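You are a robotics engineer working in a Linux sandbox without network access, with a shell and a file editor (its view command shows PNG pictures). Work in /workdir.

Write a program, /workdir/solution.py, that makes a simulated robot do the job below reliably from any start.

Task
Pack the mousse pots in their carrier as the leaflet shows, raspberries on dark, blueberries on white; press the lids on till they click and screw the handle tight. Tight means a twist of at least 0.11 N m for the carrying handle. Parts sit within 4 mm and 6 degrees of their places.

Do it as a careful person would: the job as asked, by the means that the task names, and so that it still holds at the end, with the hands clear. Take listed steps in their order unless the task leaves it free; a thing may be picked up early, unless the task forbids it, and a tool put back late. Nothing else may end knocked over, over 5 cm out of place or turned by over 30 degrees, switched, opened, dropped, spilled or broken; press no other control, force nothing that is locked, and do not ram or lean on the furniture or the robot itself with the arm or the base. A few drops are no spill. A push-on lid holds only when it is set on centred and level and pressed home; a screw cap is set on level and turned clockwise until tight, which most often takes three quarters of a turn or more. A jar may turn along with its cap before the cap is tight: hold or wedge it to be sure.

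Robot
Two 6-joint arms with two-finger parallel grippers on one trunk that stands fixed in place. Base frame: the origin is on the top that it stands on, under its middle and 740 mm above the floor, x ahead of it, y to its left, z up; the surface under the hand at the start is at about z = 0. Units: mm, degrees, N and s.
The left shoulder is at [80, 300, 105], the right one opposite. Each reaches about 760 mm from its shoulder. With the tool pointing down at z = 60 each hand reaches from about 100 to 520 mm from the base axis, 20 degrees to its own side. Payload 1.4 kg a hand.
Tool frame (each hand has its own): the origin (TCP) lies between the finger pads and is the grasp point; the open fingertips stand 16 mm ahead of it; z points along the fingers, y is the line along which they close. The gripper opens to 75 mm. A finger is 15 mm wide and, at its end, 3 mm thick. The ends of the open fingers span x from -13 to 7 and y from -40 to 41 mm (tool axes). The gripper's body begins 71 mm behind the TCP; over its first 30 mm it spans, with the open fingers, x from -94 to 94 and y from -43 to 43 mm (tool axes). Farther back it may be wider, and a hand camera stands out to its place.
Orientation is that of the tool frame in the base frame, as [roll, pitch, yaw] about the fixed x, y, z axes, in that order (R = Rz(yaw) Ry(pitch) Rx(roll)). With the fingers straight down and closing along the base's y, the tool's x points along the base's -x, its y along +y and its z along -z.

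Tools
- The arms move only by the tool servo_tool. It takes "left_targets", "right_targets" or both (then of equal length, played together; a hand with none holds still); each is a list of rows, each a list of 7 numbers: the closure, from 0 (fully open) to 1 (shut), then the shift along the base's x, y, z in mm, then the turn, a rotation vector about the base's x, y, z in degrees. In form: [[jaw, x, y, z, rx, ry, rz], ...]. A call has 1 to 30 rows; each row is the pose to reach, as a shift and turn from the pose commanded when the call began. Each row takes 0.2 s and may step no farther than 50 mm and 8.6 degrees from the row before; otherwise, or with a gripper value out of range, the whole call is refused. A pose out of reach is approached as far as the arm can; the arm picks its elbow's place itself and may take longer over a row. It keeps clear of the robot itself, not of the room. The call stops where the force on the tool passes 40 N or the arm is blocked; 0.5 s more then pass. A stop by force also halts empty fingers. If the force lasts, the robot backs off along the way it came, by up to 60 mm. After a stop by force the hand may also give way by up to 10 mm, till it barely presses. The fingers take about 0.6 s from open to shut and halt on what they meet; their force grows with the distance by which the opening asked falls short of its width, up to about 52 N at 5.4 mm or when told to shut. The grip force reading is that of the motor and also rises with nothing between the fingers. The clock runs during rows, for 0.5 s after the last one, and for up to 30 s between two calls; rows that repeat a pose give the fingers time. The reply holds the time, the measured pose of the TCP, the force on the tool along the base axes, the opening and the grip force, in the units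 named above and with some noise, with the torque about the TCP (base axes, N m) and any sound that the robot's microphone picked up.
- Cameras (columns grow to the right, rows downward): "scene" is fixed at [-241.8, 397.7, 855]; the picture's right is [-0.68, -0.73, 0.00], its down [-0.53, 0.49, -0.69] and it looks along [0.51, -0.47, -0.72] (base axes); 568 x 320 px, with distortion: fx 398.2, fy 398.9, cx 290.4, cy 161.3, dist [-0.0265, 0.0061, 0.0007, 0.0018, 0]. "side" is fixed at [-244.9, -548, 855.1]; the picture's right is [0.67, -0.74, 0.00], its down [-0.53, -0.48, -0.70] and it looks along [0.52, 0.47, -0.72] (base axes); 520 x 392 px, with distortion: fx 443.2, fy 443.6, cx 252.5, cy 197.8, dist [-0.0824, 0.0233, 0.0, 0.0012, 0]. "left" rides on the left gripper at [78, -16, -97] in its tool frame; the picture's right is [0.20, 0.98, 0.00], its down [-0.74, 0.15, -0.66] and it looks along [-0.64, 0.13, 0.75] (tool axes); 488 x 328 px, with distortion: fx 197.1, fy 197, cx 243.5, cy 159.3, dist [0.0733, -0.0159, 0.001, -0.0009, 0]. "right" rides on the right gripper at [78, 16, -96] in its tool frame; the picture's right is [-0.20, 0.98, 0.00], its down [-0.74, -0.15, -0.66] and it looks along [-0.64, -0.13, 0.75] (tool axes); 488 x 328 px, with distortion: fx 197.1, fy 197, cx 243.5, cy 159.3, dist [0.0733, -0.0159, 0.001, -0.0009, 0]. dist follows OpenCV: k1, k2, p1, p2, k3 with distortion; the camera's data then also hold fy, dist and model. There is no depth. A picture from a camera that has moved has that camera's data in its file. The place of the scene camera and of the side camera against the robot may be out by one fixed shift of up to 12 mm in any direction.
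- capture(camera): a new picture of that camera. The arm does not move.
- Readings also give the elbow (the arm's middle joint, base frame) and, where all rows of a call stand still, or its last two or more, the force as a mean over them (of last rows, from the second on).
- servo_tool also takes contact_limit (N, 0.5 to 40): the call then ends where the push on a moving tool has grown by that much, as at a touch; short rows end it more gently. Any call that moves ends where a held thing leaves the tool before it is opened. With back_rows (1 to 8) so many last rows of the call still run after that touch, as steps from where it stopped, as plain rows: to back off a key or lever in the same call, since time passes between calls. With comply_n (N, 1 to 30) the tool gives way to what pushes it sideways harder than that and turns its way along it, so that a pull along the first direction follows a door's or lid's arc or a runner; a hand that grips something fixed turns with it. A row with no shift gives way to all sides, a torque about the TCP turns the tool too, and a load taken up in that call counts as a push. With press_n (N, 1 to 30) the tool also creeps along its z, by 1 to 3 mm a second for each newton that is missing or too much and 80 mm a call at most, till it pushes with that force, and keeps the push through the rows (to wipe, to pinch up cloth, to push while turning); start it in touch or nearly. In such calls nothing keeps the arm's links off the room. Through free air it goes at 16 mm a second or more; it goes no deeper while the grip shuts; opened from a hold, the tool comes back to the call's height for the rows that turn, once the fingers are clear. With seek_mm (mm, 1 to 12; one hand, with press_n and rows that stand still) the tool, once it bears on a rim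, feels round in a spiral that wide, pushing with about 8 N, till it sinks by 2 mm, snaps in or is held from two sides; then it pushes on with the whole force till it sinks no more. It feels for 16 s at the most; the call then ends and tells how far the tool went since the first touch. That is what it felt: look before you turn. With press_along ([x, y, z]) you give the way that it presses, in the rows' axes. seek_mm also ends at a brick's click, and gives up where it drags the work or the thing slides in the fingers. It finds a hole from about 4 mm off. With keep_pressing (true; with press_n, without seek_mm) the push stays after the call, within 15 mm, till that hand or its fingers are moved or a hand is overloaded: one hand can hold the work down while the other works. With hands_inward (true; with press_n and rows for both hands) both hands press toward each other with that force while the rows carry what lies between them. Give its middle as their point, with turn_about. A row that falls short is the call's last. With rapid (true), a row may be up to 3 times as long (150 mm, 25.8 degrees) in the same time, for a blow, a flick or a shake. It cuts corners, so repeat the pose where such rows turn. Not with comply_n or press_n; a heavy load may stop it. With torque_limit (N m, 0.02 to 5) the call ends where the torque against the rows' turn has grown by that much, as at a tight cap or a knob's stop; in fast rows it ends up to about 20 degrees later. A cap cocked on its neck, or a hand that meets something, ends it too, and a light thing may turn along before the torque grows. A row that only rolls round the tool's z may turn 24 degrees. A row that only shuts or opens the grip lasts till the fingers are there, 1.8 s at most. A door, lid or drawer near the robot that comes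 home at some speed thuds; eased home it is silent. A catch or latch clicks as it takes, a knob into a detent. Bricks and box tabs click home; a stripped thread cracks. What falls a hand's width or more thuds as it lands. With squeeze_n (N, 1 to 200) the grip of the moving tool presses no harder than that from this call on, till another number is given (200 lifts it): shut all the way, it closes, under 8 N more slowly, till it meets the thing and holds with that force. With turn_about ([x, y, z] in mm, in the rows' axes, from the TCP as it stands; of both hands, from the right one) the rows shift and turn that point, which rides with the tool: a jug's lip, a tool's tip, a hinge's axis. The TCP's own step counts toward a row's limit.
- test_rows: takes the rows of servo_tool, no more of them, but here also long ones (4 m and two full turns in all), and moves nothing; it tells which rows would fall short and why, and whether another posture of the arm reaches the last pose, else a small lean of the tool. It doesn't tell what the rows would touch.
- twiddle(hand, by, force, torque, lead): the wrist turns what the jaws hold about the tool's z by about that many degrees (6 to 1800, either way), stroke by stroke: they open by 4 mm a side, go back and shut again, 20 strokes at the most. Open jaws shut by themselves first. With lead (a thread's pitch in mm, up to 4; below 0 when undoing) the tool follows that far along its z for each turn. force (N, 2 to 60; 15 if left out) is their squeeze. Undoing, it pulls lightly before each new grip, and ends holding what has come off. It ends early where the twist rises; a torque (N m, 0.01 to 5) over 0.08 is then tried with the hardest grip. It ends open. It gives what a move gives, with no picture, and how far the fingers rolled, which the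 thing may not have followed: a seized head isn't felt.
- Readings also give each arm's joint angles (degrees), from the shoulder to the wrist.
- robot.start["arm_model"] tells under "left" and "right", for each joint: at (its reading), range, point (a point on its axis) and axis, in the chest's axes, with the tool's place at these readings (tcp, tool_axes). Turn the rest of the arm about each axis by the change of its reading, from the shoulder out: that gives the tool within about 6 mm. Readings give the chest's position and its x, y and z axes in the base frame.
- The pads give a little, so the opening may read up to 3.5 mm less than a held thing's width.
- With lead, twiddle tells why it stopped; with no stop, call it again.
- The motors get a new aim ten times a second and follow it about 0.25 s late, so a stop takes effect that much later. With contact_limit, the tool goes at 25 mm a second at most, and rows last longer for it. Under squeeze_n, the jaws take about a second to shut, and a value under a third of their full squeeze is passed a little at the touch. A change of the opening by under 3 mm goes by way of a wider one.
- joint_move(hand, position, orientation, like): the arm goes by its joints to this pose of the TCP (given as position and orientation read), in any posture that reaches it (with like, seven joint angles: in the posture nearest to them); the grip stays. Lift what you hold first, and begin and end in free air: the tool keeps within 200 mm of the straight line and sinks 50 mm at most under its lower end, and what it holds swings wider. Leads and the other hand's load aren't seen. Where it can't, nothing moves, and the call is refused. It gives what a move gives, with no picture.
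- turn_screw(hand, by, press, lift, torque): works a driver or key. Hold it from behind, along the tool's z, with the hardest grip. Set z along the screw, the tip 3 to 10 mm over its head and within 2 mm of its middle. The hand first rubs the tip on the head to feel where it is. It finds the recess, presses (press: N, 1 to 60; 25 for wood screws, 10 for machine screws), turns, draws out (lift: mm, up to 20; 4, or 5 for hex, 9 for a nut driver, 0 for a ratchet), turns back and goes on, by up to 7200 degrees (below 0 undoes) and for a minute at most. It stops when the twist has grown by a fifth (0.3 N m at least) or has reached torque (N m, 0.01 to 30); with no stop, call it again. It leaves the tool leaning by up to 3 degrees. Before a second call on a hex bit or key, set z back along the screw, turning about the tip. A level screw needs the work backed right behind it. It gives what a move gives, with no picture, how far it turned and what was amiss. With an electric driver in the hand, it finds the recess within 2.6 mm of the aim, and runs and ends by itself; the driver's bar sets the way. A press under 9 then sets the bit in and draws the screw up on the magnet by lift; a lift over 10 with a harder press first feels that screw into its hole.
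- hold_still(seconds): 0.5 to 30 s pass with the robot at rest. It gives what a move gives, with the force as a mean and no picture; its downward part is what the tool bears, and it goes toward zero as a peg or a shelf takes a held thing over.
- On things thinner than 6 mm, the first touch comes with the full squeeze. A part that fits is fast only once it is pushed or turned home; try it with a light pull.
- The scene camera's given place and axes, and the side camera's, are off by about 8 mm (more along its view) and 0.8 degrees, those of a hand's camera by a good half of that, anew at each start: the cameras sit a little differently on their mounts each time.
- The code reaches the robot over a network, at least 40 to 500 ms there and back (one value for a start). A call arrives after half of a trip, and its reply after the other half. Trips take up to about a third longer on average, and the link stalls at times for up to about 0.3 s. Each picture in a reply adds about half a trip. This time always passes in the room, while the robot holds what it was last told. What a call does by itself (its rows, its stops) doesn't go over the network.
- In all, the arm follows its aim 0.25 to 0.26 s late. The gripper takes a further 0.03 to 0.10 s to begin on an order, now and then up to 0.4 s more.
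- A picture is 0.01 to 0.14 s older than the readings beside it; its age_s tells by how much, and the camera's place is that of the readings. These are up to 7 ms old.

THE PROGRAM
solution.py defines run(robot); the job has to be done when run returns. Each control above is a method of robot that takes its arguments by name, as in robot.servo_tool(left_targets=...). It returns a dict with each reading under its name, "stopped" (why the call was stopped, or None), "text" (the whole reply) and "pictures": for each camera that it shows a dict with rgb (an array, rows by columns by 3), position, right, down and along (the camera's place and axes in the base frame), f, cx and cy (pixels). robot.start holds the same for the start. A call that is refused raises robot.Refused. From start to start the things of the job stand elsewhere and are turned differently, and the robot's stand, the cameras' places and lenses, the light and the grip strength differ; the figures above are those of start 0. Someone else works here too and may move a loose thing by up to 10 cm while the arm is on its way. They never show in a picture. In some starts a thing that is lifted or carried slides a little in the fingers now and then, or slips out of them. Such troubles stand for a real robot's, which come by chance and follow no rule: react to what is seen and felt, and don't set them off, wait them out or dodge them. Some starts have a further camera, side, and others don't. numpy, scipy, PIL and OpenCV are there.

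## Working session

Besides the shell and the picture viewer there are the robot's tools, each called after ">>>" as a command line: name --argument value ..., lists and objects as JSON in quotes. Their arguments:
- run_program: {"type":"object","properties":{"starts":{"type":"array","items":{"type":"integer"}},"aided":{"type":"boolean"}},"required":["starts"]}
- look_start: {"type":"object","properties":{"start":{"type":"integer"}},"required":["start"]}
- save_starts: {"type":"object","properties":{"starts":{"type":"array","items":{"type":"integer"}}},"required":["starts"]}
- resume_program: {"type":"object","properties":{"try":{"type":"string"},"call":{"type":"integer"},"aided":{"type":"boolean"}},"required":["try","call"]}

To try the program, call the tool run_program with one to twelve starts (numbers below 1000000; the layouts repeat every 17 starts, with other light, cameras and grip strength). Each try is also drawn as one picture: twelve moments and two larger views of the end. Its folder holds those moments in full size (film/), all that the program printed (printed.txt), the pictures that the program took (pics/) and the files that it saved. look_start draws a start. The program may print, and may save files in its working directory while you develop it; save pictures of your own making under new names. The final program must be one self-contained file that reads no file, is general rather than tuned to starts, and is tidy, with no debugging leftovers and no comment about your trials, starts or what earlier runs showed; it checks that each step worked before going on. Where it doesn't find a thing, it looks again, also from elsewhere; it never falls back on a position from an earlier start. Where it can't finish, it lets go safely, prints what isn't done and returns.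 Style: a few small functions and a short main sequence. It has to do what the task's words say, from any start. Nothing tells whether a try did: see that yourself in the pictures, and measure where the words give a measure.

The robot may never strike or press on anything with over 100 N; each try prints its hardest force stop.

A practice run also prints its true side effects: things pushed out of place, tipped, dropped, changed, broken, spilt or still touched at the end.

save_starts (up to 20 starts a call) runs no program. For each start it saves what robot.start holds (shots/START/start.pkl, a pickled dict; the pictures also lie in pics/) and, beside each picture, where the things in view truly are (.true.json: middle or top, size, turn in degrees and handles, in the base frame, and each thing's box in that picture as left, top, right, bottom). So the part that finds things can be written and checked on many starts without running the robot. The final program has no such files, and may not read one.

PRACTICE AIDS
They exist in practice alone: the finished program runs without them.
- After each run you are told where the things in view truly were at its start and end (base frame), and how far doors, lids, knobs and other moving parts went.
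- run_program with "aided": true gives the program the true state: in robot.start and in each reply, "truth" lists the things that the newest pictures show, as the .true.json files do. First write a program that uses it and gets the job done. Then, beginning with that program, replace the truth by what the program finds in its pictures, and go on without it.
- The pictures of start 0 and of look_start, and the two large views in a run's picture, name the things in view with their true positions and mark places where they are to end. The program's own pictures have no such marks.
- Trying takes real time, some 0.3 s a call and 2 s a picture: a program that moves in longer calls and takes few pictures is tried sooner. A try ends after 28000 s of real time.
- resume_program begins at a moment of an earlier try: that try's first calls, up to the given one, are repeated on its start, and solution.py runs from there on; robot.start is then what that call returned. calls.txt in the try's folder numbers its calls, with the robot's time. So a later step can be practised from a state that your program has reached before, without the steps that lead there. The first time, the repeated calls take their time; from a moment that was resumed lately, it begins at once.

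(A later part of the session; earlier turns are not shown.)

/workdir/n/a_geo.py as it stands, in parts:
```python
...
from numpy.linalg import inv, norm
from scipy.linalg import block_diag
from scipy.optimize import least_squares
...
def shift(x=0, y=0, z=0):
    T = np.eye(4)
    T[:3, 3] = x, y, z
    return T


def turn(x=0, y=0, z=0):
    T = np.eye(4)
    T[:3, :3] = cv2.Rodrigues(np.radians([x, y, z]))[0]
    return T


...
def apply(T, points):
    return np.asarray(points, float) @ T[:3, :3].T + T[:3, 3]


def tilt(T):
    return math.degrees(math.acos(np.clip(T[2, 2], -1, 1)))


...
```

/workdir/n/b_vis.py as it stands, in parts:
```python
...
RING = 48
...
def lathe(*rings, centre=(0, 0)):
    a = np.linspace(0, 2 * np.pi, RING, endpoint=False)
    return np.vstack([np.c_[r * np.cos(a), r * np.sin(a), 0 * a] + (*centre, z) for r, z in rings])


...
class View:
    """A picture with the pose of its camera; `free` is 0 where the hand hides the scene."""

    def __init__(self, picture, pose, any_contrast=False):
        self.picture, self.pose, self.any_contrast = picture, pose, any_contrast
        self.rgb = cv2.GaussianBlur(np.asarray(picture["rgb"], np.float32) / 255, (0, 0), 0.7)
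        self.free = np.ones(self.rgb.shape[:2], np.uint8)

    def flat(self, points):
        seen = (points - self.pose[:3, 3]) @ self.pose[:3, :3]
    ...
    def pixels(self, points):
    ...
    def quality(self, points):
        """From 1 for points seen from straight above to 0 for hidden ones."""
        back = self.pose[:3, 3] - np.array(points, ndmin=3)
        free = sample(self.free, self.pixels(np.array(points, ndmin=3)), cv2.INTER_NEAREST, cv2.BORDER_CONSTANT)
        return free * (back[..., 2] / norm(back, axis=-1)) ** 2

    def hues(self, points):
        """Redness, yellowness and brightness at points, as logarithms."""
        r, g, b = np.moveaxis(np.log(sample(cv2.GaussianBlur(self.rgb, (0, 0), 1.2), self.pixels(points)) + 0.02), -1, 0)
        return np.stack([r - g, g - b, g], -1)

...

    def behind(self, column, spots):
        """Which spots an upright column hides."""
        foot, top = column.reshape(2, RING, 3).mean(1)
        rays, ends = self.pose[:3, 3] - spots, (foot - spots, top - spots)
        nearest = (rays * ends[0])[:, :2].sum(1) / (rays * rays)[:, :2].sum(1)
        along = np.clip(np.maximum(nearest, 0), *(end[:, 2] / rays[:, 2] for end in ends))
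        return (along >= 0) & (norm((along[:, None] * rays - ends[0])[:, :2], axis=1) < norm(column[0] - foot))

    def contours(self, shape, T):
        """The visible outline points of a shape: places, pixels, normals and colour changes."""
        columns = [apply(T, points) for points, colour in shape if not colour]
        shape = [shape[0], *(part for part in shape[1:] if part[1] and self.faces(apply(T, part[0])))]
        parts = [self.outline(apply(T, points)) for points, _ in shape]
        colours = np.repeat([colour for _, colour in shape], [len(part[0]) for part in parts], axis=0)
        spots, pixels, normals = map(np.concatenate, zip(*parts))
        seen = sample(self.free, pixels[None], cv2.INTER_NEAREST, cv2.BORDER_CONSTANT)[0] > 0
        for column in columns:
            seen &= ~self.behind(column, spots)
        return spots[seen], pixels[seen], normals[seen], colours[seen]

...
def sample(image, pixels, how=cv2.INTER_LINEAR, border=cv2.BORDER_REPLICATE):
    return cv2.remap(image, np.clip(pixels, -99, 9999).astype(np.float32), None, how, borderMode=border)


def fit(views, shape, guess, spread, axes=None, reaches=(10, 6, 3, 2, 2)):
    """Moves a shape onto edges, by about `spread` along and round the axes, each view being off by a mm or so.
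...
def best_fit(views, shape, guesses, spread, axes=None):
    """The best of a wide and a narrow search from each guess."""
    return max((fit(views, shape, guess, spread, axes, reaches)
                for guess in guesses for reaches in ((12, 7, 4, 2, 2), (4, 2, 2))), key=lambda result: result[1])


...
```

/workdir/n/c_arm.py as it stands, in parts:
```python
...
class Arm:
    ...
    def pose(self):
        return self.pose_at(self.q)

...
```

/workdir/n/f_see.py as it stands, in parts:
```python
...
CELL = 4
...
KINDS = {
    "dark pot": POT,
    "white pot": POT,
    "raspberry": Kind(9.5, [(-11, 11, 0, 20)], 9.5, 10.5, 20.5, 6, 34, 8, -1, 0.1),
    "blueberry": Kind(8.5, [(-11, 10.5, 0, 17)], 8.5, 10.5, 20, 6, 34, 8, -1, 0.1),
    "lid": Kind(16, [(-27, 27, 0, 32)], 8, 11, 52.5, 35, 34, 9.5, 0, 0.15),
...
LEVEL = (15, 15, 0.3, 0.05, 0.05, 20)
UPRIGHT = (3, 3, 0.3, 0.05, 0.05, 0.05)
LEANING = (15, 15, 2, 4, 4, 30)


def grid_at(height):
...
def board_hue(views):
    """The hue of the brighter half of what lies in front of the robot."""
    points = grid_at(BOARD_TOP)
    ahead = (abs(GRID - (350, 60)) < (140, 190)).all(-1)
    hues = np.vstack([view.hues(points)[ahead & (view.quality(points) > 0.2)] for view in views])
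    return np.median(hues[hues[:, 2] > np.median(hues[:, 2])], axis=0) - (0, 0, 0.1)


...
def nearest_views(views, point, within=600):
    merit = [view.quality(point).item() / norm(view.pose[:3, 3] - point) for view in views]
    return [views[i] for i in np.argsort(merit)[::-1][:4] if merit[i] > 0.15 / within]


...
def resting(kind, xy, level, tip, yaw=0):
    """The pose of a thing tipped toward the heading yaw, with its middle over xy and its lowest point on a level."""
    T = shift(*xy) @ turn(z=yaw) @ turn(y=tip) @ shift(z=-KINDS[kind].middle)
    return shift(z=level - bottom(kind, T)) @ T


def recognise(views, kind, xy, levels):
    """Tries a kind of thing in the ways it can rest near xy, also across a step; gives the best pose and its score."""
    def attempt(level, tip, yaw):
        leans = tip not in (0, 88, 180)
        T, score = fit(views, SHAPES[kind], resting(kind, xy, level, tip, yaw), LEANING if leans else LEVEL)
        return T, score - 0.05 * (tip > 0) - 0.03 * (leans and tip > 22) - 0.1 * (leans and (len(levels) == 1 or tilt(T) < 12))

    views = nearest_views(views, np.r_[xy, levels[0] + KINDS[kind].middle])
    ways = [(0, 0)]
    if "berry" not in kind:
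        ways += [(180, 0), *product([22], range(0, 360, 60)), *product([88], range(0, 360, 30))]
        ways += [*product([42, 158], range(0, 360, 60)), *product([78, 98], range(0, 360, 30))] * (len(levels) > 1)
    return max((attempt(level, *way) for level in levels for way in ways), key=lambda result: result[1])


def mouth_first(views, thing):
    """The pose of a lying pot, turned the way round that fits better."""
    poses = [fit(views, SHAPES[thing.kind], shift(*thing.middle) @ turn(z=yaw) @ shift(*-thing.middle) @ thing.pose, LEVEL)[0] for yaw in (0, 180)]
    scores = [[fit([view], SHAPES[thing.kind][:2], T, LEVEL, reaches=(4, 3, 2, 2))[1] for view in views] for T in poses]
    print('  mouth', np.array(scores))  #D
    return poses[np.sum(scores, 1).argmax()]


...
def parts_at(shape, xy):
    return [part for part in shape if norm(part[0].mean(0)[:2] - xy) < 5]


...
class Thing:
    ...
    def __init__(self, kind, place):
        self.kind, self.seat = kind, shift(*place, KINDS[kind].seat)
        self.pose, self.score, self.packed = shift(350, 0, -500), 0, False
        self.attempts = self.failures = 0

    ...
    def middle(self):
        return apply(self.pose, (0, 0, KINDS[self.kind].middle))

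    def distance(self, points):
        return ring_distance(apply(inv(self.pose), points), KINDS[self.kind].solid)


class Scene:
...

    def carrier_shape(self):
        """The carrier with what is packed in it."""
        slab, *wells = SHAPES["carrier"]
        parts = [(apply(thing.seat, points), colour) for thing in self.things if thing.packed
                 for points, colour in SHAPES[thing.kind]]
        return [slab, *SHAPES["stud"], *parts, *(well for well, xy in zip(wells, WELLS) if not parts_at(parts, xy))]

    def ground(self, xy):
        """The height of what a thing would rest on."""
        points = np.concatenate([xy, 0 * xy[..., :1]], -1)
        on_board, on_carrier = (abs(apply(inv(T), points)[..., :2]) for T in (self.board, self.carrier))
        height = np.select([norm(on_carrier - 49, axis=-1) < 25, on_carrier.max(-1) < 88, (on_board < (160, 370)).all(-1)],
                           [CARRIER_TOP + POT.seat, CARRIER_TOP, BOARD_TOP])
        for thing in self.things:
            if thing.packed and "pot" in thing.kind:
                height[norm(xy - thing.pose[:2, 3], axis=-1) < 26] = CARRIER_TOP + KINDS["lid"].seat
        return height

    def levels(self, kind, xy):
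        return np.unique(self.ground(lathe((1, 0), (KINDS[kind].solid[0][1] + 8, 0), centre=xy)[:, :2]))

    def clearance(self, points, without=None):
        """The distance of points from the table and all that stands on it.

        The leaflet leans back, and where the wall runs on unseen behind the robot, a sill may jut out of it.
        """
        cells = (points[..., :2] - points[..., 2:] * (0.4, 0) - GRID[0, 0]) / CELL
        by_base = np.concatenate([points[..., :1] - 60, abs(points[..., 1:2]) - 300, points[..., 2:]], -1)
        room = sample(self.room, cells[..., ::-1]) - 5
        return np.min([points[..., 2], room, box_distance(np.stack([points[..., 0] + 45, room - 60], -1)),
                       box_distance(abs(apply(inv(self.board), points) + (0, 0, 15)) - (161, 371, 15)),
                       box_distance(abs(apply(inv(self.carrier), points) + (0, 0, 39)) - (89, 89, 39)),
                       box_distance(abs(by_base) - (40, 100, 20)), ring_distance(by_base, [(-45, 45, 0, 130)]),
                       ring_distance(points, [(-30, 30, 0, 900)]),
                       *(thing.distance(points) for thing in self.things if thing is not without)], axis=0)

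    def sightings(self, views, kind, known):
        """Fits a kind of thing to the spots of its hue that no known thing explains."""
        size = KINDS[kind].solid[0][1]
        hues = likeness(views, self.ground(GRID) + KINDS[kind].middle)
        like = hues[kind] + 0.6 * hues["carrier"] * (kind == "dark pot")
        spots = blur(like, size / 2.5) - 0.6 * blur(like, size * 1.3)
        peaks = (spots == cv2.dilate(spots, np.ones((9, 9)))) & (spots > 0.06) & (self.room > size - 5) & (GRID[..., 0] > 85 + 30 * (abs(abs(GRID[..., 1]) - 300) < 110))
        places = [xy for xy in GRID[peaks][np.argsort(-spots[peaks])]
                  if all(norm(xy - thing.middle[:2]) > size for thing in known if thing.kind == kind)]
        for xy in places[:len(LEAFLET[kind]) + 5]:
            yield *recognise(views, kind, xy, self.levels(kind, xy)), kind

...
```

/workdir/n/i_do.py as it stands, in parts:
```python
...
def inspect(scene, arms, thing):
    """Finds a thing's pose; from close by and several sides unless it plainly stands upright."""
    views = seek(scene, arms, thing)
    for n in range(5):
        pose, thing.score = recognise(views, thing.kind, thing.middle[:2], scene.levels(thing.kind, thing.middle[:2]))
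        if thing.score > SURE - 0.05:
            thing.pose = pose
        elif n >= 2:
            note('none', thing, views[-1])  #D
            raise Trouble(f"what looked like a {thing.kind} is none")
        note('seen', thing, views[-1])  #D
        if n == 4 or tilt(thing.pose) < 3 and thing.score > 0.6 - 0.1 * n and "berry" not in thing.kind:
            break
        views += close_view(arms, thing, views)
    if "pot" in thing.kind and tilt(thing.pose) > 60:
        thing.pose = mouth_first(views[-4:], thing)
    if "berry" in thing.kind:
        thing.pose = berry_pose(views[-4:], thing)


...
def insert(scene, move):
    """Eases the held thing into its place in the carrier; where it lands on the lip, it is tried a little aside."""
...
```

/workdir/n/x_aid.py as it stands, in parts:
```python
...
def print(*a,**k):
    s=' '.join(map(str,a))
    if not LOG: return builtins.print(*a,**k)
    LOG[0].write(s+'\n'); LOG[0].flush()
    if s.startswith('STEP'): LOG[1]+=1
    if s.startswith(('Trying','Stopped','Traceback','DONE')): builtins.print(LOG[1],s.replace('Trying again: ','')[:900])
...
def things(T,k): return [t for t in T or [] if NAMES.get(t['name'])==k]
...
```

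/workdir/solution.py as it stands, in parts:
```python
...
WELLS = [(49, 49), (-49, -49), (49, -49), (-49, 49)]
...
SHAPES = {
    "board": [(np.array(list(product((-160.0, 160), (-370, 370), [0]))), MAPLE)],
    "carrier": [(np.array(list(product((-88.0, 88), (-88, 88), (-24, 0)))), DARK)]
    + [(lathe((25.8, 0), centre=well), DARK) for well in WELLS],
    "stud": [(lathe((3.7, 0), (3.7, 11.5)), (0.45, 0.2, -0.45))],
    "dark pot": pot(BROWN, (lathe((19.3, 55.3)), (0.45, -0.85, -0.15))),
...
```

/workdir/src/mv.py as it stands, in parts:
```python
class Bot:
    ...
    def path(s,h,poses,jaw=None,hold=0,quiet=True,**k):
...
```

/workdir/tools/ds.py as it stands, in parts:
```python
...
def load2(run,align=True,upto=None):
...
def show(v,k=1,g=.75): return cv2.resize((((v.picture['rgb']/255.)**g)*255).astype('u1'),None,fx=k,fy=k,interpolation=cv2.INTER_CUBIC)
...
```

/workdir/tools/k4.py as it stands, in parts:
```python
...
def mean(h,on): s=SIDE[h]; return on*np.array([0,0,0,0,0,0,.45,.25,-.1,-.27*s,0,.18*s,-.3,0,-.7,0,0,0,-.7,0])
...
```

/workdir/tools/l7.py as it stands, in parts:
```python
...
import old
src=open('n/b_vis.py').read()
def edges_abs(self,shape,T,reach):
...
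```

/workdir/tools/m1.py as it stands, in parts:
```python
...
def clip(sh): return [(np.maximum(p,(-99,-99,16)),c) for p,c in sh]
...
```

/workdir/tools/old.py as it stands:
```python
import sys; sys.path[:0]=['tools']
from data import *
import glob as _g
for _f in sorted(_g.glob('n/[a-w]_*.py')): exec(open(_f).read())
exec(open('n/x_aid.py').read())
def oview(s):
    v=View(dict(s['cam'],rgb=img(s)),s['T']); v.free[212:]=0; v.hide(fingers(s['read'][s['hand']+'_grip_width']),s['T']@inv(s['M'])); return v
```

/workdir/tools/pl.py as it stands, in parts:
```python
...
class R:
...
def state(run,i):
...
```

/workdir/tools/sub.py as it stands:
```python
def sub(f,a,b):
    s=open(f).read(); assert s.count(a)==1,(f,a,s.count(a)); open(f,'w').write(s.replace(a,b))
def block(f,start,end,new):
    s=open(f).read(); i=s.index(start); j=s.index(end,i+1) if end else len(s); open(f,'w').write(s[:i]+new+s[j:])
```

View /workdir/v/a.png

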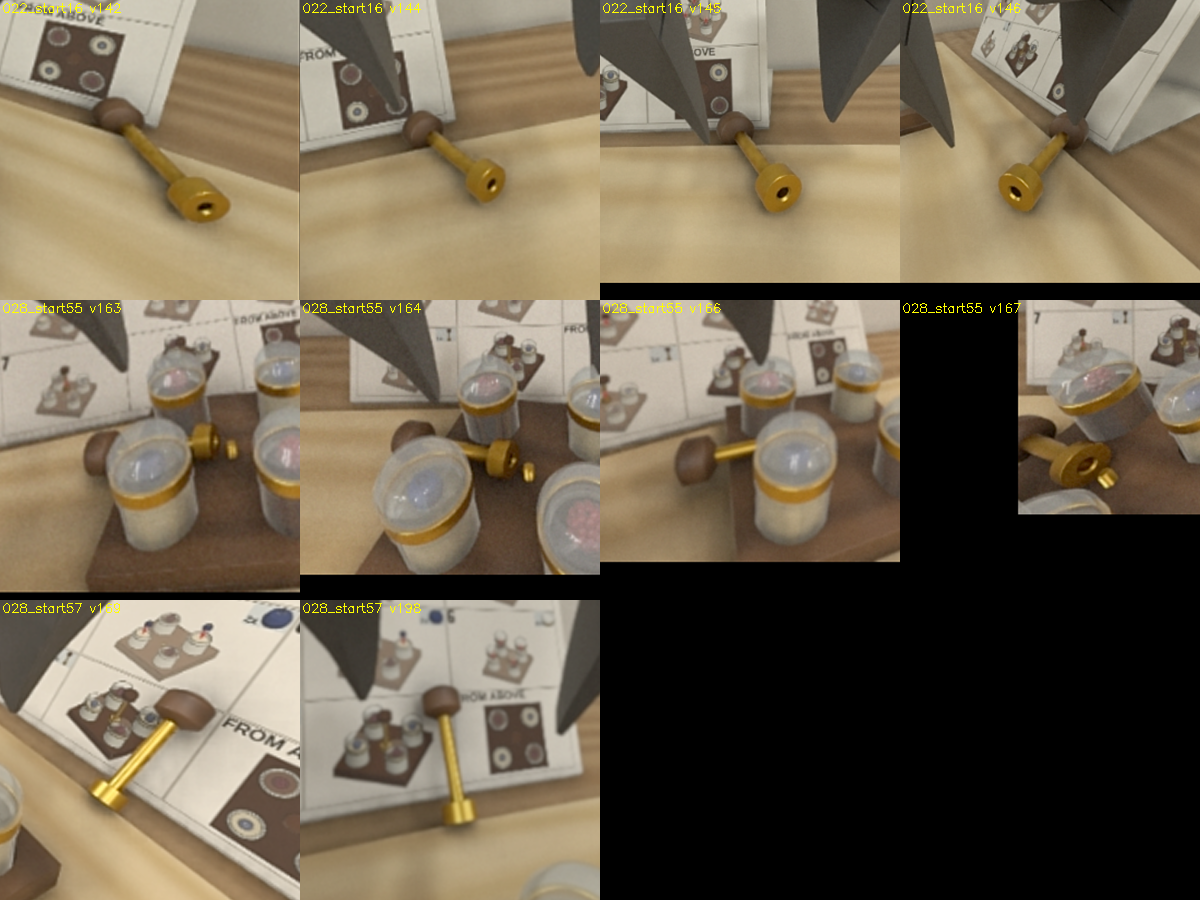

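```bash
cd /workdir && export OMP_NUM_THREADS=1 OPENBLAS_NUM_THREADS=1; cat > /tmp/e.py <<'E'
import sys; sys.path.insert(0,'tools')
from sub import *
F='n/f_see.py'
block(F,'    def carrier_shape(self):','    def ground(','''    def carrier_shape(self, without=None):
        """The carrier with what is packed in it, and the columns by which these hide one another."""
        slab, *wells = SHAPES["carrier"]
        shape = [slab, *SHAPES["stud"]]
        for thing in self.things:
            if thing.packed and thing is not without:
                cores = [(lathe((r - 3, low), (r - 3, high - 5)), None) for hole, r, low, high in thing.spec.solid if hole < 0]
                shape += [(apply(thing.seat, points), colour) for points, colour in SHAPES[thing.kind] + cores]
        return shape + [(lathe((30, -24), (30, 0), centre=xy), None) if parts_at(shape, xy) else well
                        for well, xy in zip(wells, WELLS)]

''')
sub(F,'''        self.kind, self.seat = kind, shift(*place, KINDS[kind].seat)
''','''        self.kind, self.spec, self.seat = kind, KINDS[kind], shift(*place, KINDS[kind].seat)
''')
sub(F,'KINDS[self.kind].middle','self.spec.middle')
sub(F,'KINDS[self.kind].solid','self.spec.solid')
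sub(F,'''def mouth_first(''','''def golden_rods(views, near):
    """Poses of the handle, however it leans, along lines in space that look golden in all views."""
    cells = np.moveaxis(np.mgrid[-150:151:CELL, -150:151:CELL, 0:150:CELL], 0, -1) + np.r_[near[:2], 0]
    hues = [view.hues(cells.reshape(len(cells), -1, 3)).reshape(cells.shape) - view.arm.board_hue for view in views]
    gold = np.mean([np.clip(hue[..., 1] / 0.4 - 0.7, 0, 1) for hue in hues], axis=0) ** 2
    lumps = ndimage.gaussian_filter(gold, 1.5)
    peaks = (lumps == ndimage.maximum_filter(lumps, 5)) & (lumps > 0.3)
    for foot in cells[peaks][np.argsort(-lumps[peaks])][:8]:
        poses = [shift(*foot) @ turn(z=yaw) @ turn(y=tip) @ shift(z=-8) for yaw, tip in product(range(0, 360, 8), range(4, 180, 8))]
        stems = np.array([apply(T, np.outer(range(20, 85, 8), (0, 0, 1))) for T in poses]) - cells[0, 0, 0]
        yield poses[ndimage.map_coordinates(lumps, stems.T / CELL, order=1).sum(0).argmax()]


def mouth_first(''')
sub('n/a_geo.py','from scipy.linalg','from scipy import ndimage\nfrom scipy.linalg')
E
python3 /tmp/e.py; cat > tools/o5.py <<'E'
from ds import *
from pl import state
import time
for run in ('022_start16','028_start55','028_start57'):
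    V,arms,d=load2(run,align=False); L=[]
    for i,v in enumerate(V):
        h=things(v.truth,'handle')
        if h and h[0]['tilt']>15 and v.quality(np.array(h[0]['centre'],float)).item()>.2: L.append(i); c=np.array(h[0]['centre'],float)
    print(run,L); sc,_=state(run,L[0])
    for pair in list(zip(L,L[1:]))[:8]:
        vs=[V[i] for i in pair]; t0=time.time(); out=[]
        f=lambda R: f"s{R[1]:.2f} e{norm(apply(R[0],(0,0,57))-c):.0f} T{tilt(R[0]):.0f}"
        S=list(sc.sightings(vs,'handle',[])); out.append(f(max(S,key=lambda r:r[1])) if S else '-'); t1=time.time()
        S=[best_fit(vs,SHAPES['handle'],[T],[15]*6) for T in golden_rods(vs,c+(40,-40,0))]; S.sort(key=lambda r:-r[1]); out+=map(f,S[:2])
        print('  ',pair,' | '.join(out),f'{t1-t0:.1f} {time.time()-t1:.1f}')
E
python3 tools/o5.py
```

```text
022_start16 [142, 144, 145, 146, 147, 148, 150, 151, 152, 155, 156, 159, 160, 161, 162, 163, 164, 165, 166, 167, 168, 169, 170, 171, 172, 173, 174, 175, 176, 177, 178, 179, 180, 181, 182, 183, 184, 185, 186, 187, 188, 189, 190, 191, 192, 194, 195, 196, 197]
   (142, 144) s0.45 e10 T88 | s0.38 e53 T45 | s0.31 e86 T44 5.8 0.2
   (144, 145) s0.40 e9 T88 | s0.27 e57 T34 3.0 0.2
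   (145, 146) s0.40 e323 T88 | s0.61 e2 T98 6.2 0.1
   (146, 147) s0.38 e3 T82 | s0.69 e1 T97 6.0 0.1
   (147, 148) s0.44 e9 T88 | s0.36 e27 T81 | s0.35 e54 T44 5.1 0.2
   (148, 150) s0.45 e9 T88 | s0.41 e41 T44 | s0.37 e28 T80 5.5 0.2
   (150, 151) s0.41 e8 T88 | s0.70 e1 T98 | s0.40 e33 T75 5.9 0.2
   (151, 152) s0.54 e342 T88 | s0.29 e87 T26 4.9 0.1
028_start55 [163, 164, 166, 167, 168, 169, 170, 171, 172, 173, 175, 176, 177, 178, 179, 180, 181, 182, 183, 187, 190, 191, 194, 196, 198, 199, 200, 202, 203, 204, 205, 206]
   (163, 164) s0.30 e244 T98 | s0.41 e66 T135 | s0.37 e47 T43 11.3 0.1
   (164, 166) s0.26 e172 T99 | s0.18 e45 T63 9.2 0.1
   (166, 167) s0.33 e66 T73 | s0.17 e24 T148 | s0.11 e49 T134 8.7 0.2
   (167, 168) s0.33 e33 T100 | s0.42 e32 T132 | s0.25 e79 T129 11.7 0.5
   (168, 169) s0.36 e40 T88 | s0.39 e141 T115 | s0.35 e99 T54 14.5 0.7
   (169, 170) s0.33 e79 T88 | s0.26 e45 T56 | s0.24 e130 T121 14.2 0.3
   (170, 171) s0.50 e258 T88 | s0.48 e82 T56 | s0.44 e78 T58 8.7 0.3
   (171, 172) s0.64 e119 T88 | s0.39 e127 T107 | s0.33 e92 T121 7.9 0.2
028_start57 [169, 174, 175, 176, 177, 179, 180, 181, 182, 184, 185, 186, 187, 188, 190, 191, 192, 193, 194, 196, 197, 198, 199, 200, 202]
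   (169, 174) s0.60 e2 T48 | s0.22 e60 T58 10.3 0.2
   (174, 175) s0.63 e2 T47 | s0.28 e65 T52 3.2 0.1
   (175, 176) s0.55 e7 T38 | s0.68 e2 T45 | s0.25 e48 T48 6.4 0.2
   (176, 177) s0.66 e2 T47 | s0.70 e2 T46 5.3 0.1
   (177, 179) s0.66 e4 T47 | s0.21 e64 T53 8.7 0.1
   (179, 180) s0.65 e4 T47 | s0.34 e52 T52 | s0.30 e55 T58 8.3 0.2
   (180, 181) s0.65 e2 T47 | s0.26 e64 T44 3.1 0.1
   (181, 182) s0.54 e6 T37 | s0.65 e0 T44 | s0.25 e27 T124 4.7 0.2
```

```bash
cd /workdir && export OMP_NUM_THREADS=1 OPENBLAS_NUM_THREADS=1; cat > tools/o6.py <<'E'
from ds import *
from pl import state
ims=[]
for run,pair in (('022_start16',(151,152)),('028_start55',(171,172)),('028_start57',(179,180))):
    V,arms,d=load2(run,align=False); sc,_=state(run,pair[0]); vs=[V[i] for i in pair]
    T,s,_=max(sc.sightings(vs,'handle',[]),key=lambda r:r[1]); print(run,s,T[:3,3],[len(v.contours(SHAPES['handle'],T)[0]) for v in vs])
    for v in vs:
        im=show(v)
        for p in v.contours(SHAPES['handle'],T)[1]: cv2.circle(im,tuple(p.round().astype(int).tolist()),0,(0,255,0),-1)
        ims.append(im[::-1,::-1])
    L=np.log(cv2.GaussianBlur(v.rgb,(0,0),1.2)+.02); y=L[...,1]-L[...,2]-v.arm.board_hue[1]
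    ims.append(cv2.applyColorMap(np.uint8(np.clip(y,0,1)*255),cv2.COLORMAP_JET)[::-1,::-1,::-1])
cv2.imwrite('v/a.png',np.vstack([np.hstack(ims[i:i+3]) for i in range(0,len(ims),3)])[...,::-1])
E
rm -f v/a.png; python3 tools/o6.py
```

```text
022_start16 0.5417622736683477 [406.95  81.31  29.31] [0, 37]
028_start55 0.6366204335526544 [386.06  55.86  29.18] [48, 58]
028_start57 0.6528655772811135 [506.04 -13.59  22.99] [59, 101]
```

View /workdir/v/a.png

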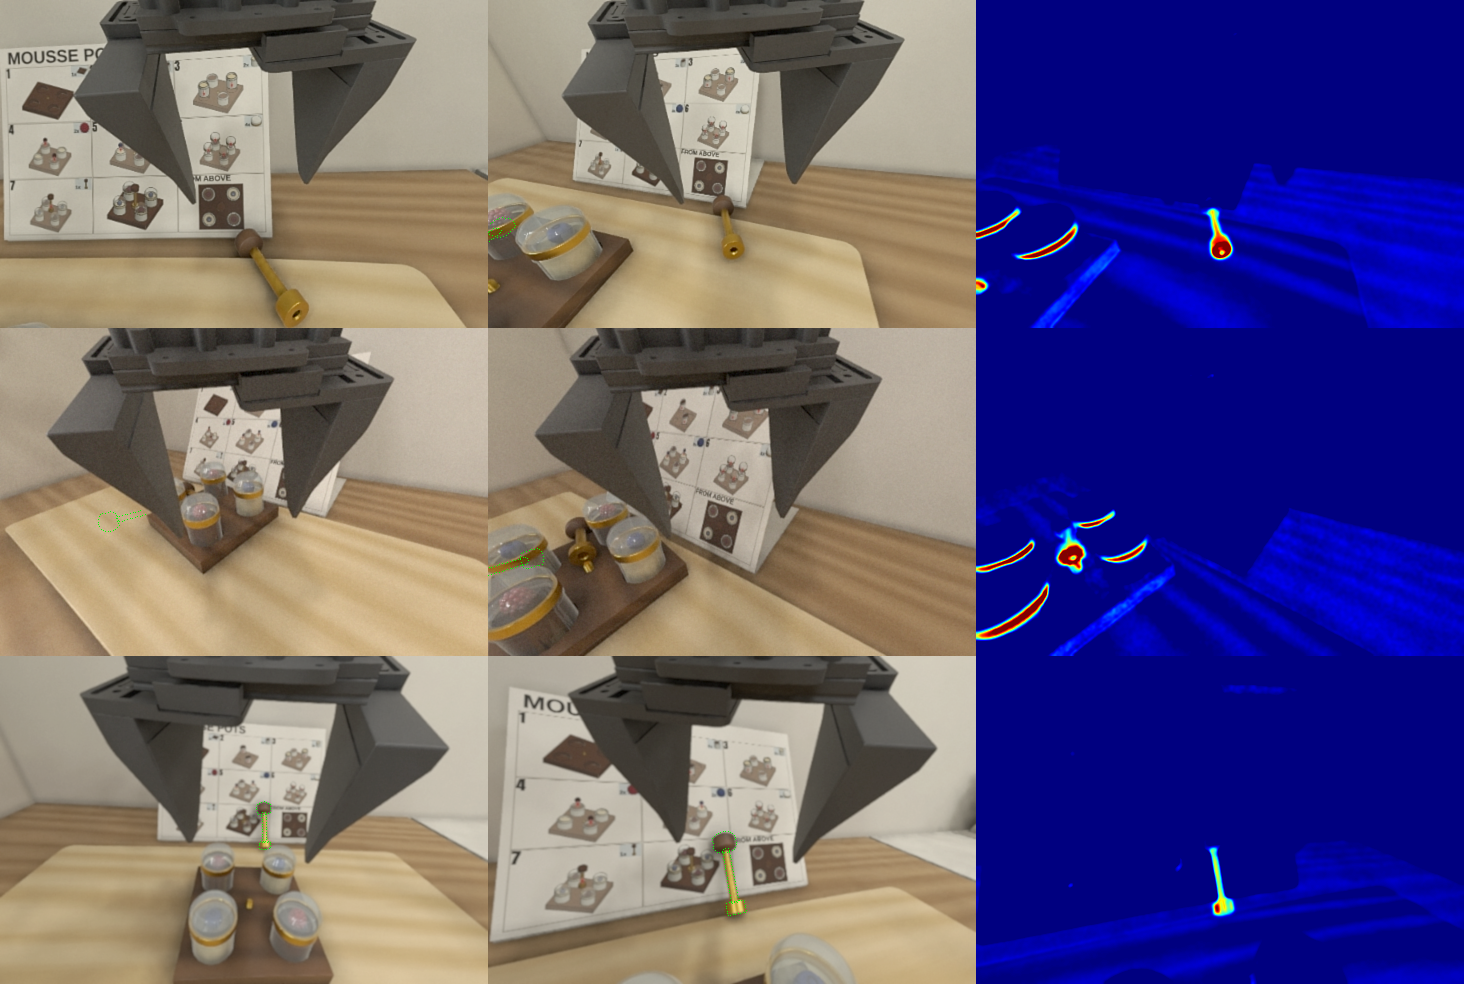

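```bash
cd /workdir && export OMP_NUM_THREADS=1 OPENBLAS_NUM_THREADS=1; cat > /tmp/e.py <<'E'
import sys; sys.path.insert(0,'tools')
from sub import *
B='n/b_vis.py'; F='n/f_see.py'
block(B,'    def behind(self','    def contours(','''    def behind(self, columns, spots):
        """Which spots are hidden by upright columns, each given by two rings."""
        rays, hidden = self.pose[:3, 3] - spots, np.zeros(spots.shape[:-1], bool)
        for column in columns:
            foot, top = column.reshape(2, RING, 3).mean(1)
            nearest = (rays * (foot - spots))[..., :2].sum(-1) / ((rays * rays)[..., :2].sum(-1) + 1e-9)
            along = np.clip(np.maximum(nearest, 0), *((end - spots)[..., 2] / rays[..., 2] for end in (foot, top)))
            hidden |= (along >= 0) & (norm((spots + along[..., None] * rays - foot)[..., :2], axis=-1) < norm(column[0] - foot))
        return hidden

''')
sub(B,'''        columns = [apply(T, points) for points, colour in shape if not colour]
''','''        columns = self.columns + [apply(T, points) for points, colour in shape if not colour]
''')
sub(B,'''        for column in columns:
            seen &= ~self.behind(column, spots)
''','''        seen &= ~self.behind(columns, spots)
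''')
sub(B,'''        self.free = np.ones(self.rgb.shape[:2], np.uint8)
''','''        self.free, self.columns = np.ones(self.rgb.shape[:2], np.uint8), []
''')
sub(B,'''`free` is 0 where the hand hides the scene."""''','''`free` is 0 where the hand hides the scene, and `columns` hide more."""''')
block(B,'        back = self.pose[:3, 3] - np.array(points, ndmin=3)','    def hues(','''        points = np.array(points, ndmin=3)
        back = self.pose[:3, 3] - points
        free = sample(self.free, self.pixels(points), cv2.INTER_NEAREST, cv2.BORDER_CONSTANT)
        return free * ~self.behind(self.columns, points) * (back[..., 2] / norm(back, axis=-1)) ** 2

''')
sub(F,'''                cores = [(lathe((r - 3, low), (r - 3, high - 5)), None) for hole, r, low, high in thing.spec.solid if hole < 0]
                shape += [(apply(thing.seat, points), colour) for points, colour in SHAPES[thing.kind] + cores]
''','''                parts = SHAPES[thing.kind] + [(column, None) for column in thing.columns(-3)]
                shape += [(apply(thing.seat, points), colour) for points, colour in parts]
''')
sub(F,'''    def distance(self, points):
''','''    def columns(self, wider):
        return [lathe((r + wider, low), (r + wider, high - 5)) for hole, r, low, high in self.spec.solid if hole < 0]

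    def distance(self, points):
''')
block(F,'def golden_rods(','def mouth_first(','''def golden_rods(views, xy):
    """Poses of the handle near xy, however it leans, along lines in space that look golden in all views."""
    cells = np.moveaxis(np.mgrid[-150:151:CELL, -150:151:CELL, 0:150:CELL], 0, -1) + np.r_[xy, 0]
    points = cells.reshape(len(cells), -1, 3)
    shown = np.array([view.quality(points) > 0 for view in views])
    yellow = np.array([(view.hues(points) - view.arm.board_hue)[..., 1] for view in views])
    gold = (np.clip(yellow / 0.2 - 1, 0, 1) * shown).sum(0) / (shown.sum(0) + 1)
    lumps = ndimage.gaussian_filter(gold.reshape(cells.shape[:3]) ** 4, 1.2)
    peaks = lumps == ndimage.maximum_filter(lumps, 5)
    ways = np.array([turn(z=yaw) @ turn(y=tip) for yaw, tip in product(range(0, 360, 8), range(4, 180, 8))])
    for foot in cells[peaks][np.argsort(-lumps[peaks])][:8]:
        stems = foot - cells[0, 0, 0] + np.arange(12, 80, 8)[:, None, None] * ways[:, :3, 2]
        yield shift(*foot) @ ways[ndimage.map_coordinates(lumps**0.5, stems.T / CELL, order=1).sum(1).argmax()] @ shift(z=-8)


''')
sub('tools/o5.py',"golden_rods(vs,c+(40,-40,0))","golden_rods(vs,c[:2]+(40,-40))")
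sub('tools/o5.py',"    for pair in list(zip(L,L[1:]))[:8]:","    for v in V: v.columns=[apply(t.pose,c) for t in sc.things if t.packed for c in t.columns(3)]\n    for pair in list(zip(L,L[1:],L[2:]))[:16:2]:")
E
python3 /tmp/e.py; python3 tools/o5.py
```

```text
022_start16 [142, 144, 145, 146, 147, 148, 150, 151, 152, 155, 156, 159, 160, 161, 162, 163, 164, 165, 166, 167, 168, 169, 170, 171, 172, 173, 174, 175, 176, 177, 178, 179, 180, 181, 182, 183, 184, 185, 186, 187, 188, 189, 190, 191, 192, 194, 195, 196, 197]
   (142, 144, 145) s0.39 e9 T88 | s0.67 e2 T98 | s0.33 e30 T82 10.4 1.0
   (145, 146, 147) s0.37 e227 T88 | s0.65 e1 T98 | s0.29 e32 T83 10.0 1.0
   (147, 148, 150) s0.46 e10 T88 | s0.37 e27 T83 | s0.36 e28 T81 4.6 0.7
   (150, 151, 152) s0.40 e8 T88 | s0.69 e2 T98 | s0.38 e32 T81 8.8 0.8
   (152, 155, 156) s0.38 e7 T88 | s0.67 e2 T98 | s0.37 e34 T80 8.1 0.7
   (156, 159, 160) s0.38 e9 T88 | s0.71 e1 T97 | s0.28 e33 T82 8.0 0.7
   (160, 161, 162) s0.32 e8 T88 | s0.66 e2 T98 | s0.28 e32 T84 9.2 0.8
   (162, 163, 164) s0.39 e9 T88 | s0.67 e3 T98 | s0.33 e31 T79 10.6 1.1
028_start55 [163, 164, 166, 167, 168, 169, 170, 171, 172, 173, 175, 176, 177, 178, 179, 180, 181, 182, 183, 187, 190, 191, 194, 196, 198, 199, 200, 202, 203, 204, 205, 206]
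   (163, 164, 166) s0.48 e49 T88 | s0.27 e27 T42 | s0.25 e33 T80 5.2 0.6
   (166, 167, 168) s0.42 e56 T22 | s0.64 e2 T93 | s0.35 e26 T63 5.1 0.6
   (168, 169, 170) s0.48 e16 T88 | s0.38 e39 T48 | s0.31 e18 T112 4.3 0.6
   (170, 171, 172) s0.57 e86 T88 | s0.28 e42 T142 | s0.27 e32 T47 7.3 0.6
   (172, 173, 175) s0.57 e86 T88 | s0.42 e139 T59 | s0.38 e151 T125 8.3 0.9
   (175, 176, 177) s0.56 e55 T88 | s0.40 e16 T44 | s0.34 e52 T138 5.8 0.9
   (177, 178, 179) s0.40 e32 T88 | s0.60 e3 T92 | s0.26 e34 T92 8.4 0.6
   (179, 180, 181) s0.40 e75 T81 | s0.51 e26 T119 | s0.26 e10 T76 3.9 0.8
028_start57 [169, 174, 175, 176, 177, 179, 180, 181, 182, 184, 185, 186, 187, 188, 190, 191, 192, 193, 194, 196, 197, 198, 199, 200, 202]
   (169, 174, 175) s0.61 e2 T47 | s0.68 e2 T46 | s0.29 e89 T66 3.3 0.7
   (175, 176, 177) s0.65 e3 T47 | s0.72 e2 T47 | s0.23 e46 T138 3.4 0.9
   (177, 179, 180) s0.66 e4 T47 | s0.39 e28 T135 | s0.30 e66 T51 3.3 0.8
   (180, 181, 182) s0.63 e1 T48 | s0.68 e1 T45 | s0.25 e99 T72 3.4 0.7
   (182, 184, 185) s0.62 e2 T47 | s0.73 e2 T47 | s0.31 e28 T132 2.6 0.6
   (185, 186, 187) s0.65 e3 T47 | s0.38 e21 T137 | s0.27 e121 T97 3.3 0.6
   (187, 188, 190) s0.66 e3 T47 | s0.73 e2 T47 | s0.33 e28 T132 3.7 0.9
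   (190, 191, 192) s0.65 e5 T47 | s0.31 e90 T49 | s0.26 e42 T167 3.4 0.6
```

```bash
cd /workdir && export OMP_NUM_THREADS=1 OPENBLAS_NUM_THREADS=1; cat > /tmp/e.py <<'E'
import sys; sys.path.insert(0,'tools')
from sub import *
B='n/b_vis.py'; F='n/f_see.py'
block(F,'def recognise(','def mouth_first(','''def golden_rods(views, xy):
    """Poses of the handle near xy, however it leans, along lines in space that look golden in all views."""
    cells = np.moveaxis(np.mgrid[-120:121:CELL, -120:121:CELL, 0:140:CELL], 0, -1) + np.r_[xy, 0]
    points = cells.reshape(len(cells), -1, 3)
    shown = np.array([view.quality(points) > 0 for view in views])
    yellow = np.array([(view.hues(points) - view.arm.board_hue)[..., 1] for view in views])
    gold = ((np.clip(yellow / 0.2 - 1, 0, 1) * shown).sum(0) / (shown.sum(0) + 1)).reshape(cells.shape[:3])
    rods, lumps = ndimage.gaussian_filter(gold**3, 0.8), ndimage.gaussian_filter(gold**4, 2.2)
    peaks = lumps == ndimage.maximum_filter(lumps, 5)
    ways = np.array([turn(z=yaw) @ turn(y=tip) for yaw, tip in product(range(0, 360, 8), range(20, 180, 8))])
    for foot in cells[peaks][np.argsort(-lumps[peaks])][:6]:
        stems = foot - cells[0, 0, 0] + np.arange(12, 80, 8)[:, None, None] * ways[:, :3, 2]
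        yield shift(*foot) @ ways[ndimage.map_coordinates(rods, stems.T / CELL, order=1).sum(1).argmax()] @ shift(z=-8)


def recognise(scene, views, kind, xy):
    """Tries a kind of thing in the ways it can rest near xy, also across a step; gives the best pose and its score."""
    def attempt(guess, spread, doubt):
        T, score = fit(views, SHAPES[kind], guess, spread)
        axis = apply(T, np.linspace((0, 0, 6), (0, 0, KINDS[kind].solid[-1][3] - 6)))
        sunken = (axis[:, 2] < scene.ground(axis[:, :2]) - 2).any()
        return T, score - doubt - 0.1 * (spread != LEVEL and tilt(T) < 12) - 0.3 * sunken

    levels = np.unique(scene.ground(lathe((1, 0), (KINDS[kind].solid[0][1] + 8, 0), centre=xy)[:, :2]))
    views = nearest_views(views, np.r_[xy, levels[-1] + KINDS[kind].middle])
    flat = 0.1 * (len(levels) == 1)
    ways = [(0, 360, LEVEL, 0)]
    if "berry" not in kind:
        ways += [(180, 360, LEVEL, 0.05), (88, 30, LEVEL, 0.05), (22, 60, LEANING, 0.05 + flat)]
        ways += [(tip, step, LEANING, 0.08) for tip, step in ((42, 60), (158, 60), (78, 30), (98, 30)) if not flat]
    attempts = [attempt(resting(kind, xy, level, tip, yaw), *rest)
                for level in levels for tip, step, *rest in ways for yaw in range(0, 360, step)]
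    if kind == "handle" and len(views) > 1:
        attempts += [attempt(guess, ANYHOW, 0.08) for guess in golden_rods(views, xy)]
    return max(attempts, key=lambda result: result[1])


''')
block(F,'    def levels(self','    def clearance(','')
sub(F,'recognise(views, kind, xy, self.levels(kind, xy))','recognise(self, views, kind, xy)')
sub(F,'''LEANING = (15, 15, 2, 4, 4, 30)
''','''LEANING = (15, 15, 2, 4, 4, 30)
ANYHOW = (15, 15, 15, 15, 15, 15)
''')
sub('n/i_do.py','recognise(views, thing.kind, thing.middle[:2], scene.levels(thing.kind, thing.middle[:2]))','recognise(scene, views, thing.kind, thing.middle[:2])')
E
python3 /tmp/e.py; python3 tools/o5.py; cat tools/i1.py
```

```text
022_start16 [142, 144, 145, 146, 147, 148, 150, 151, 152, 155, 156, 159, 160, 161, 162, 163, 164, 165, 166, 167, 168, 169, 170, 171, 172, 173, 174, 175, 176, 177, 178, 179, 180, 181, 182, 183, 184, 185, 186, 187, 188, 189, 190, 191, 192, 194, 195, 196, 197]
   (142, 144, 145) s0.59 e1 T98 | s0.21 e54 T37 | s0.09 e221 T21 15.0 0.5
   (145, 146, 147) s0.57 e1 T98 | s0.65 e1 T98 | s0.29 e33 T82 14.5 0.6
   (147, 148, 150) s0.46 e10 T88 | s0.44 e39 T44 | s0.38 e27 T80 6.5 0.5
   (150, 151, 152) s0.61 e2 T98 | s0.69 e2 T98 | s0.37 e33 T79 13.7 0.6
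   (152, 155, 156) s0.59 e2 T98 | s0.67 e2 T98 | s0.36 e34 T80 15.0 0.5
   (156, 159, 160) s0.63 e1 T97 | s0.71 e1 T97 | s0.26 e48 T108 10.2 0.5
   (160, 161, 162) s0.58 e2 T98 | s0.66 e2 T98 | s0.29 e189 T11 11.2 0.5
   (162, 163, 164) s0.59 e3 T98 | s0.67 e3 T98 | s0.23 e56 T36 10.0 0.5
028_start55 [163, 164, 166, 167, 168, 169, 170, 171, 172, 173, 175, 176, 177, 178, 179, 180, 181, 182, 183, 187, 190, 191, 194, 196, 198, 199, 200, 202, 203, 204, 205, 206]
   (163, 164, 166) s0.43 e11 T88 | s0.28 e29 T49 | s0.27 e44 T38 8.3 0.5
   (166, 167, 168) s0.42 e56 T22 | s0.64 e2 T93 | s0.25 e33 T46 7.3 0.6
   (168, 169, 170) s0.48 e16 T88 | s0.25 e72 T62 | s0.20 e70 T105 8.8 0.6
   (170, 171, 172) s0.57 e86 T88 | s0.27 e61 T104 | s0.26 e43 T142 12.4 0.4
   (172, 173, 175) s0.57 e86 T88 | s0.41 e146 T52 | s0.32 e134 T123 8.1 0.5
   (175, 176, 177) s0.38 e13 T88 | s0.28 e17 T40 | s0.21 e54 T36 4.1 0.4
   (177, 178, 179) s0.62 e1 T98 | s0.59 e1 T95 | s0.27 e85 T123 8.9 0.4
   (179, 180, 181) s0.40 e75 T81 | s0.52 e26 T119 | s0.21 e46 T176 5.1 0.4
028_start57 [169, 174, 175, 176, 177, 179, 180, 181, 182, 184, 185, 186, 187, 188, 190, 191, 192, 193, 194, 196, 197, 198, 199, 200, 202]
   (169, 174, 175) s0.61 e2 T47 | s0.68 e1 T45 | s0.39 e51 T135 3.7 0.4
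   (175, 176, 177) s0.65 e3 T47 | s0.72 e2 T47 | s0.33 e27 T132 3.7 0.4
   (177, 179, 180) s0.66 e4 T47 | s0.33 e29 T139 | s0.30 e76 T49 3.8 0.6
   (180, 181, 182) s0.63 e1 T48 | s0.67 e1 T45 | s0.36 e91 T60 3.8 0.5
   (182, 184, 185) s0.62 e2 T47 | s0.69 e1 T46 | s0.31 e28 T133 2.9 0.4
   (185, 186, 187) s0.65 e3 T47 | s0.38 e23 T138 | s0.29 e114 T97 3.4 0.4
   (187, 188, 190) s0.66 e3 T47 | s0.73 e2 T47 | s0.33 e27 T132 3.6 0.5
   (190, 191, 192) s0.64 e4 T47 | s0.40 e83 T47 | s0.30 e94 T50 3.5 0.4
from ds import *
import sys,time
from multiprocessing import Pool
cv2.setNumThreads(1)
def one(run):
    V,arms,d=load2(run); V=V[2:]; o=[]; t0=time.time()
    for h,a in arms.items(): a.board_hue=board_hue([v for v in V if v.arm is a][:5])
    C=tpose(things(d['all'],'carrier')[0]); sc=Scene(V,C)
    B=[t for t in d['all'] if 'board' in t['name']][0]
    o.append(f"{run} t{time.time()-t0:.0f} board {sc.board[:2,3]-B['centre'][:2]} {heading(sc.board[:3,0])-B['yaw']-90:.1f} grain {(heading(sc.carrier[:3,0])-things(d['all'],'carrier')[0]['yaw']+45)%180-45:.0f} carrier {to_vector(inv(C)@find_carrier(V[:5]+V[11:16]))[[0,1,5]]}")
    used=[]; s=''
    for t in d['all']:
        k=NAMES.get(t['name'])
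        if k in(None,'carrier'): continue
        c=np.array(t['centre']); th=min([x for x in sc.things if x.kind==k],key=lambda x:norm(apply(x.pose,(0,0,t['size'][2]/2))-c)); e=apply(th.pose,(0,0,t['size'][2]/2))-c
        if norm(e)>5 or (abs(tilt(th.pose)-t['tilt'])>6 and 'berry' not in k): o.append(f"   BAD {k} {c} T{t['tilt']} err {e} tilt {tilt(th.pose):.0f} score {th.score:.2f}")
        s+=f"{k[0]}{th.score*100:.0f}/{SP.get(th.score,0)*100:.0f} "
    F=[(f"{sco*100:.0f}/{SP[sco]*100:.0f}",k,apply(P,(0,0,KINDS[k].middle)).round().tolist(),round(tilt(P))) for P,sco,k in sc.found if sco>.35 and all(norm(apply(P,(0,0,t['size'][2]/2))-t['centre'])>12 for t in things(d['all'],k))]
    o.append('   '+s+' FALSE '+' '.join(f'{a}{k[0]}{c}T{t}' for a,k,c,t in F))
    return '\n'.join(o),np.dstack([np.clip(sc.room,0,200)+55*(sc.room>0)]*3).astype('u1')[::-1,::-1]
if __name__=='__main__':
    R=Pool(2).map(one,[f'014_start{n}' for n in sys.argv[1:]] or SURVEYS); print('\n'.join(r[0] for r in R)); grid([r[1] for r in R],3,'v/a.png')
```

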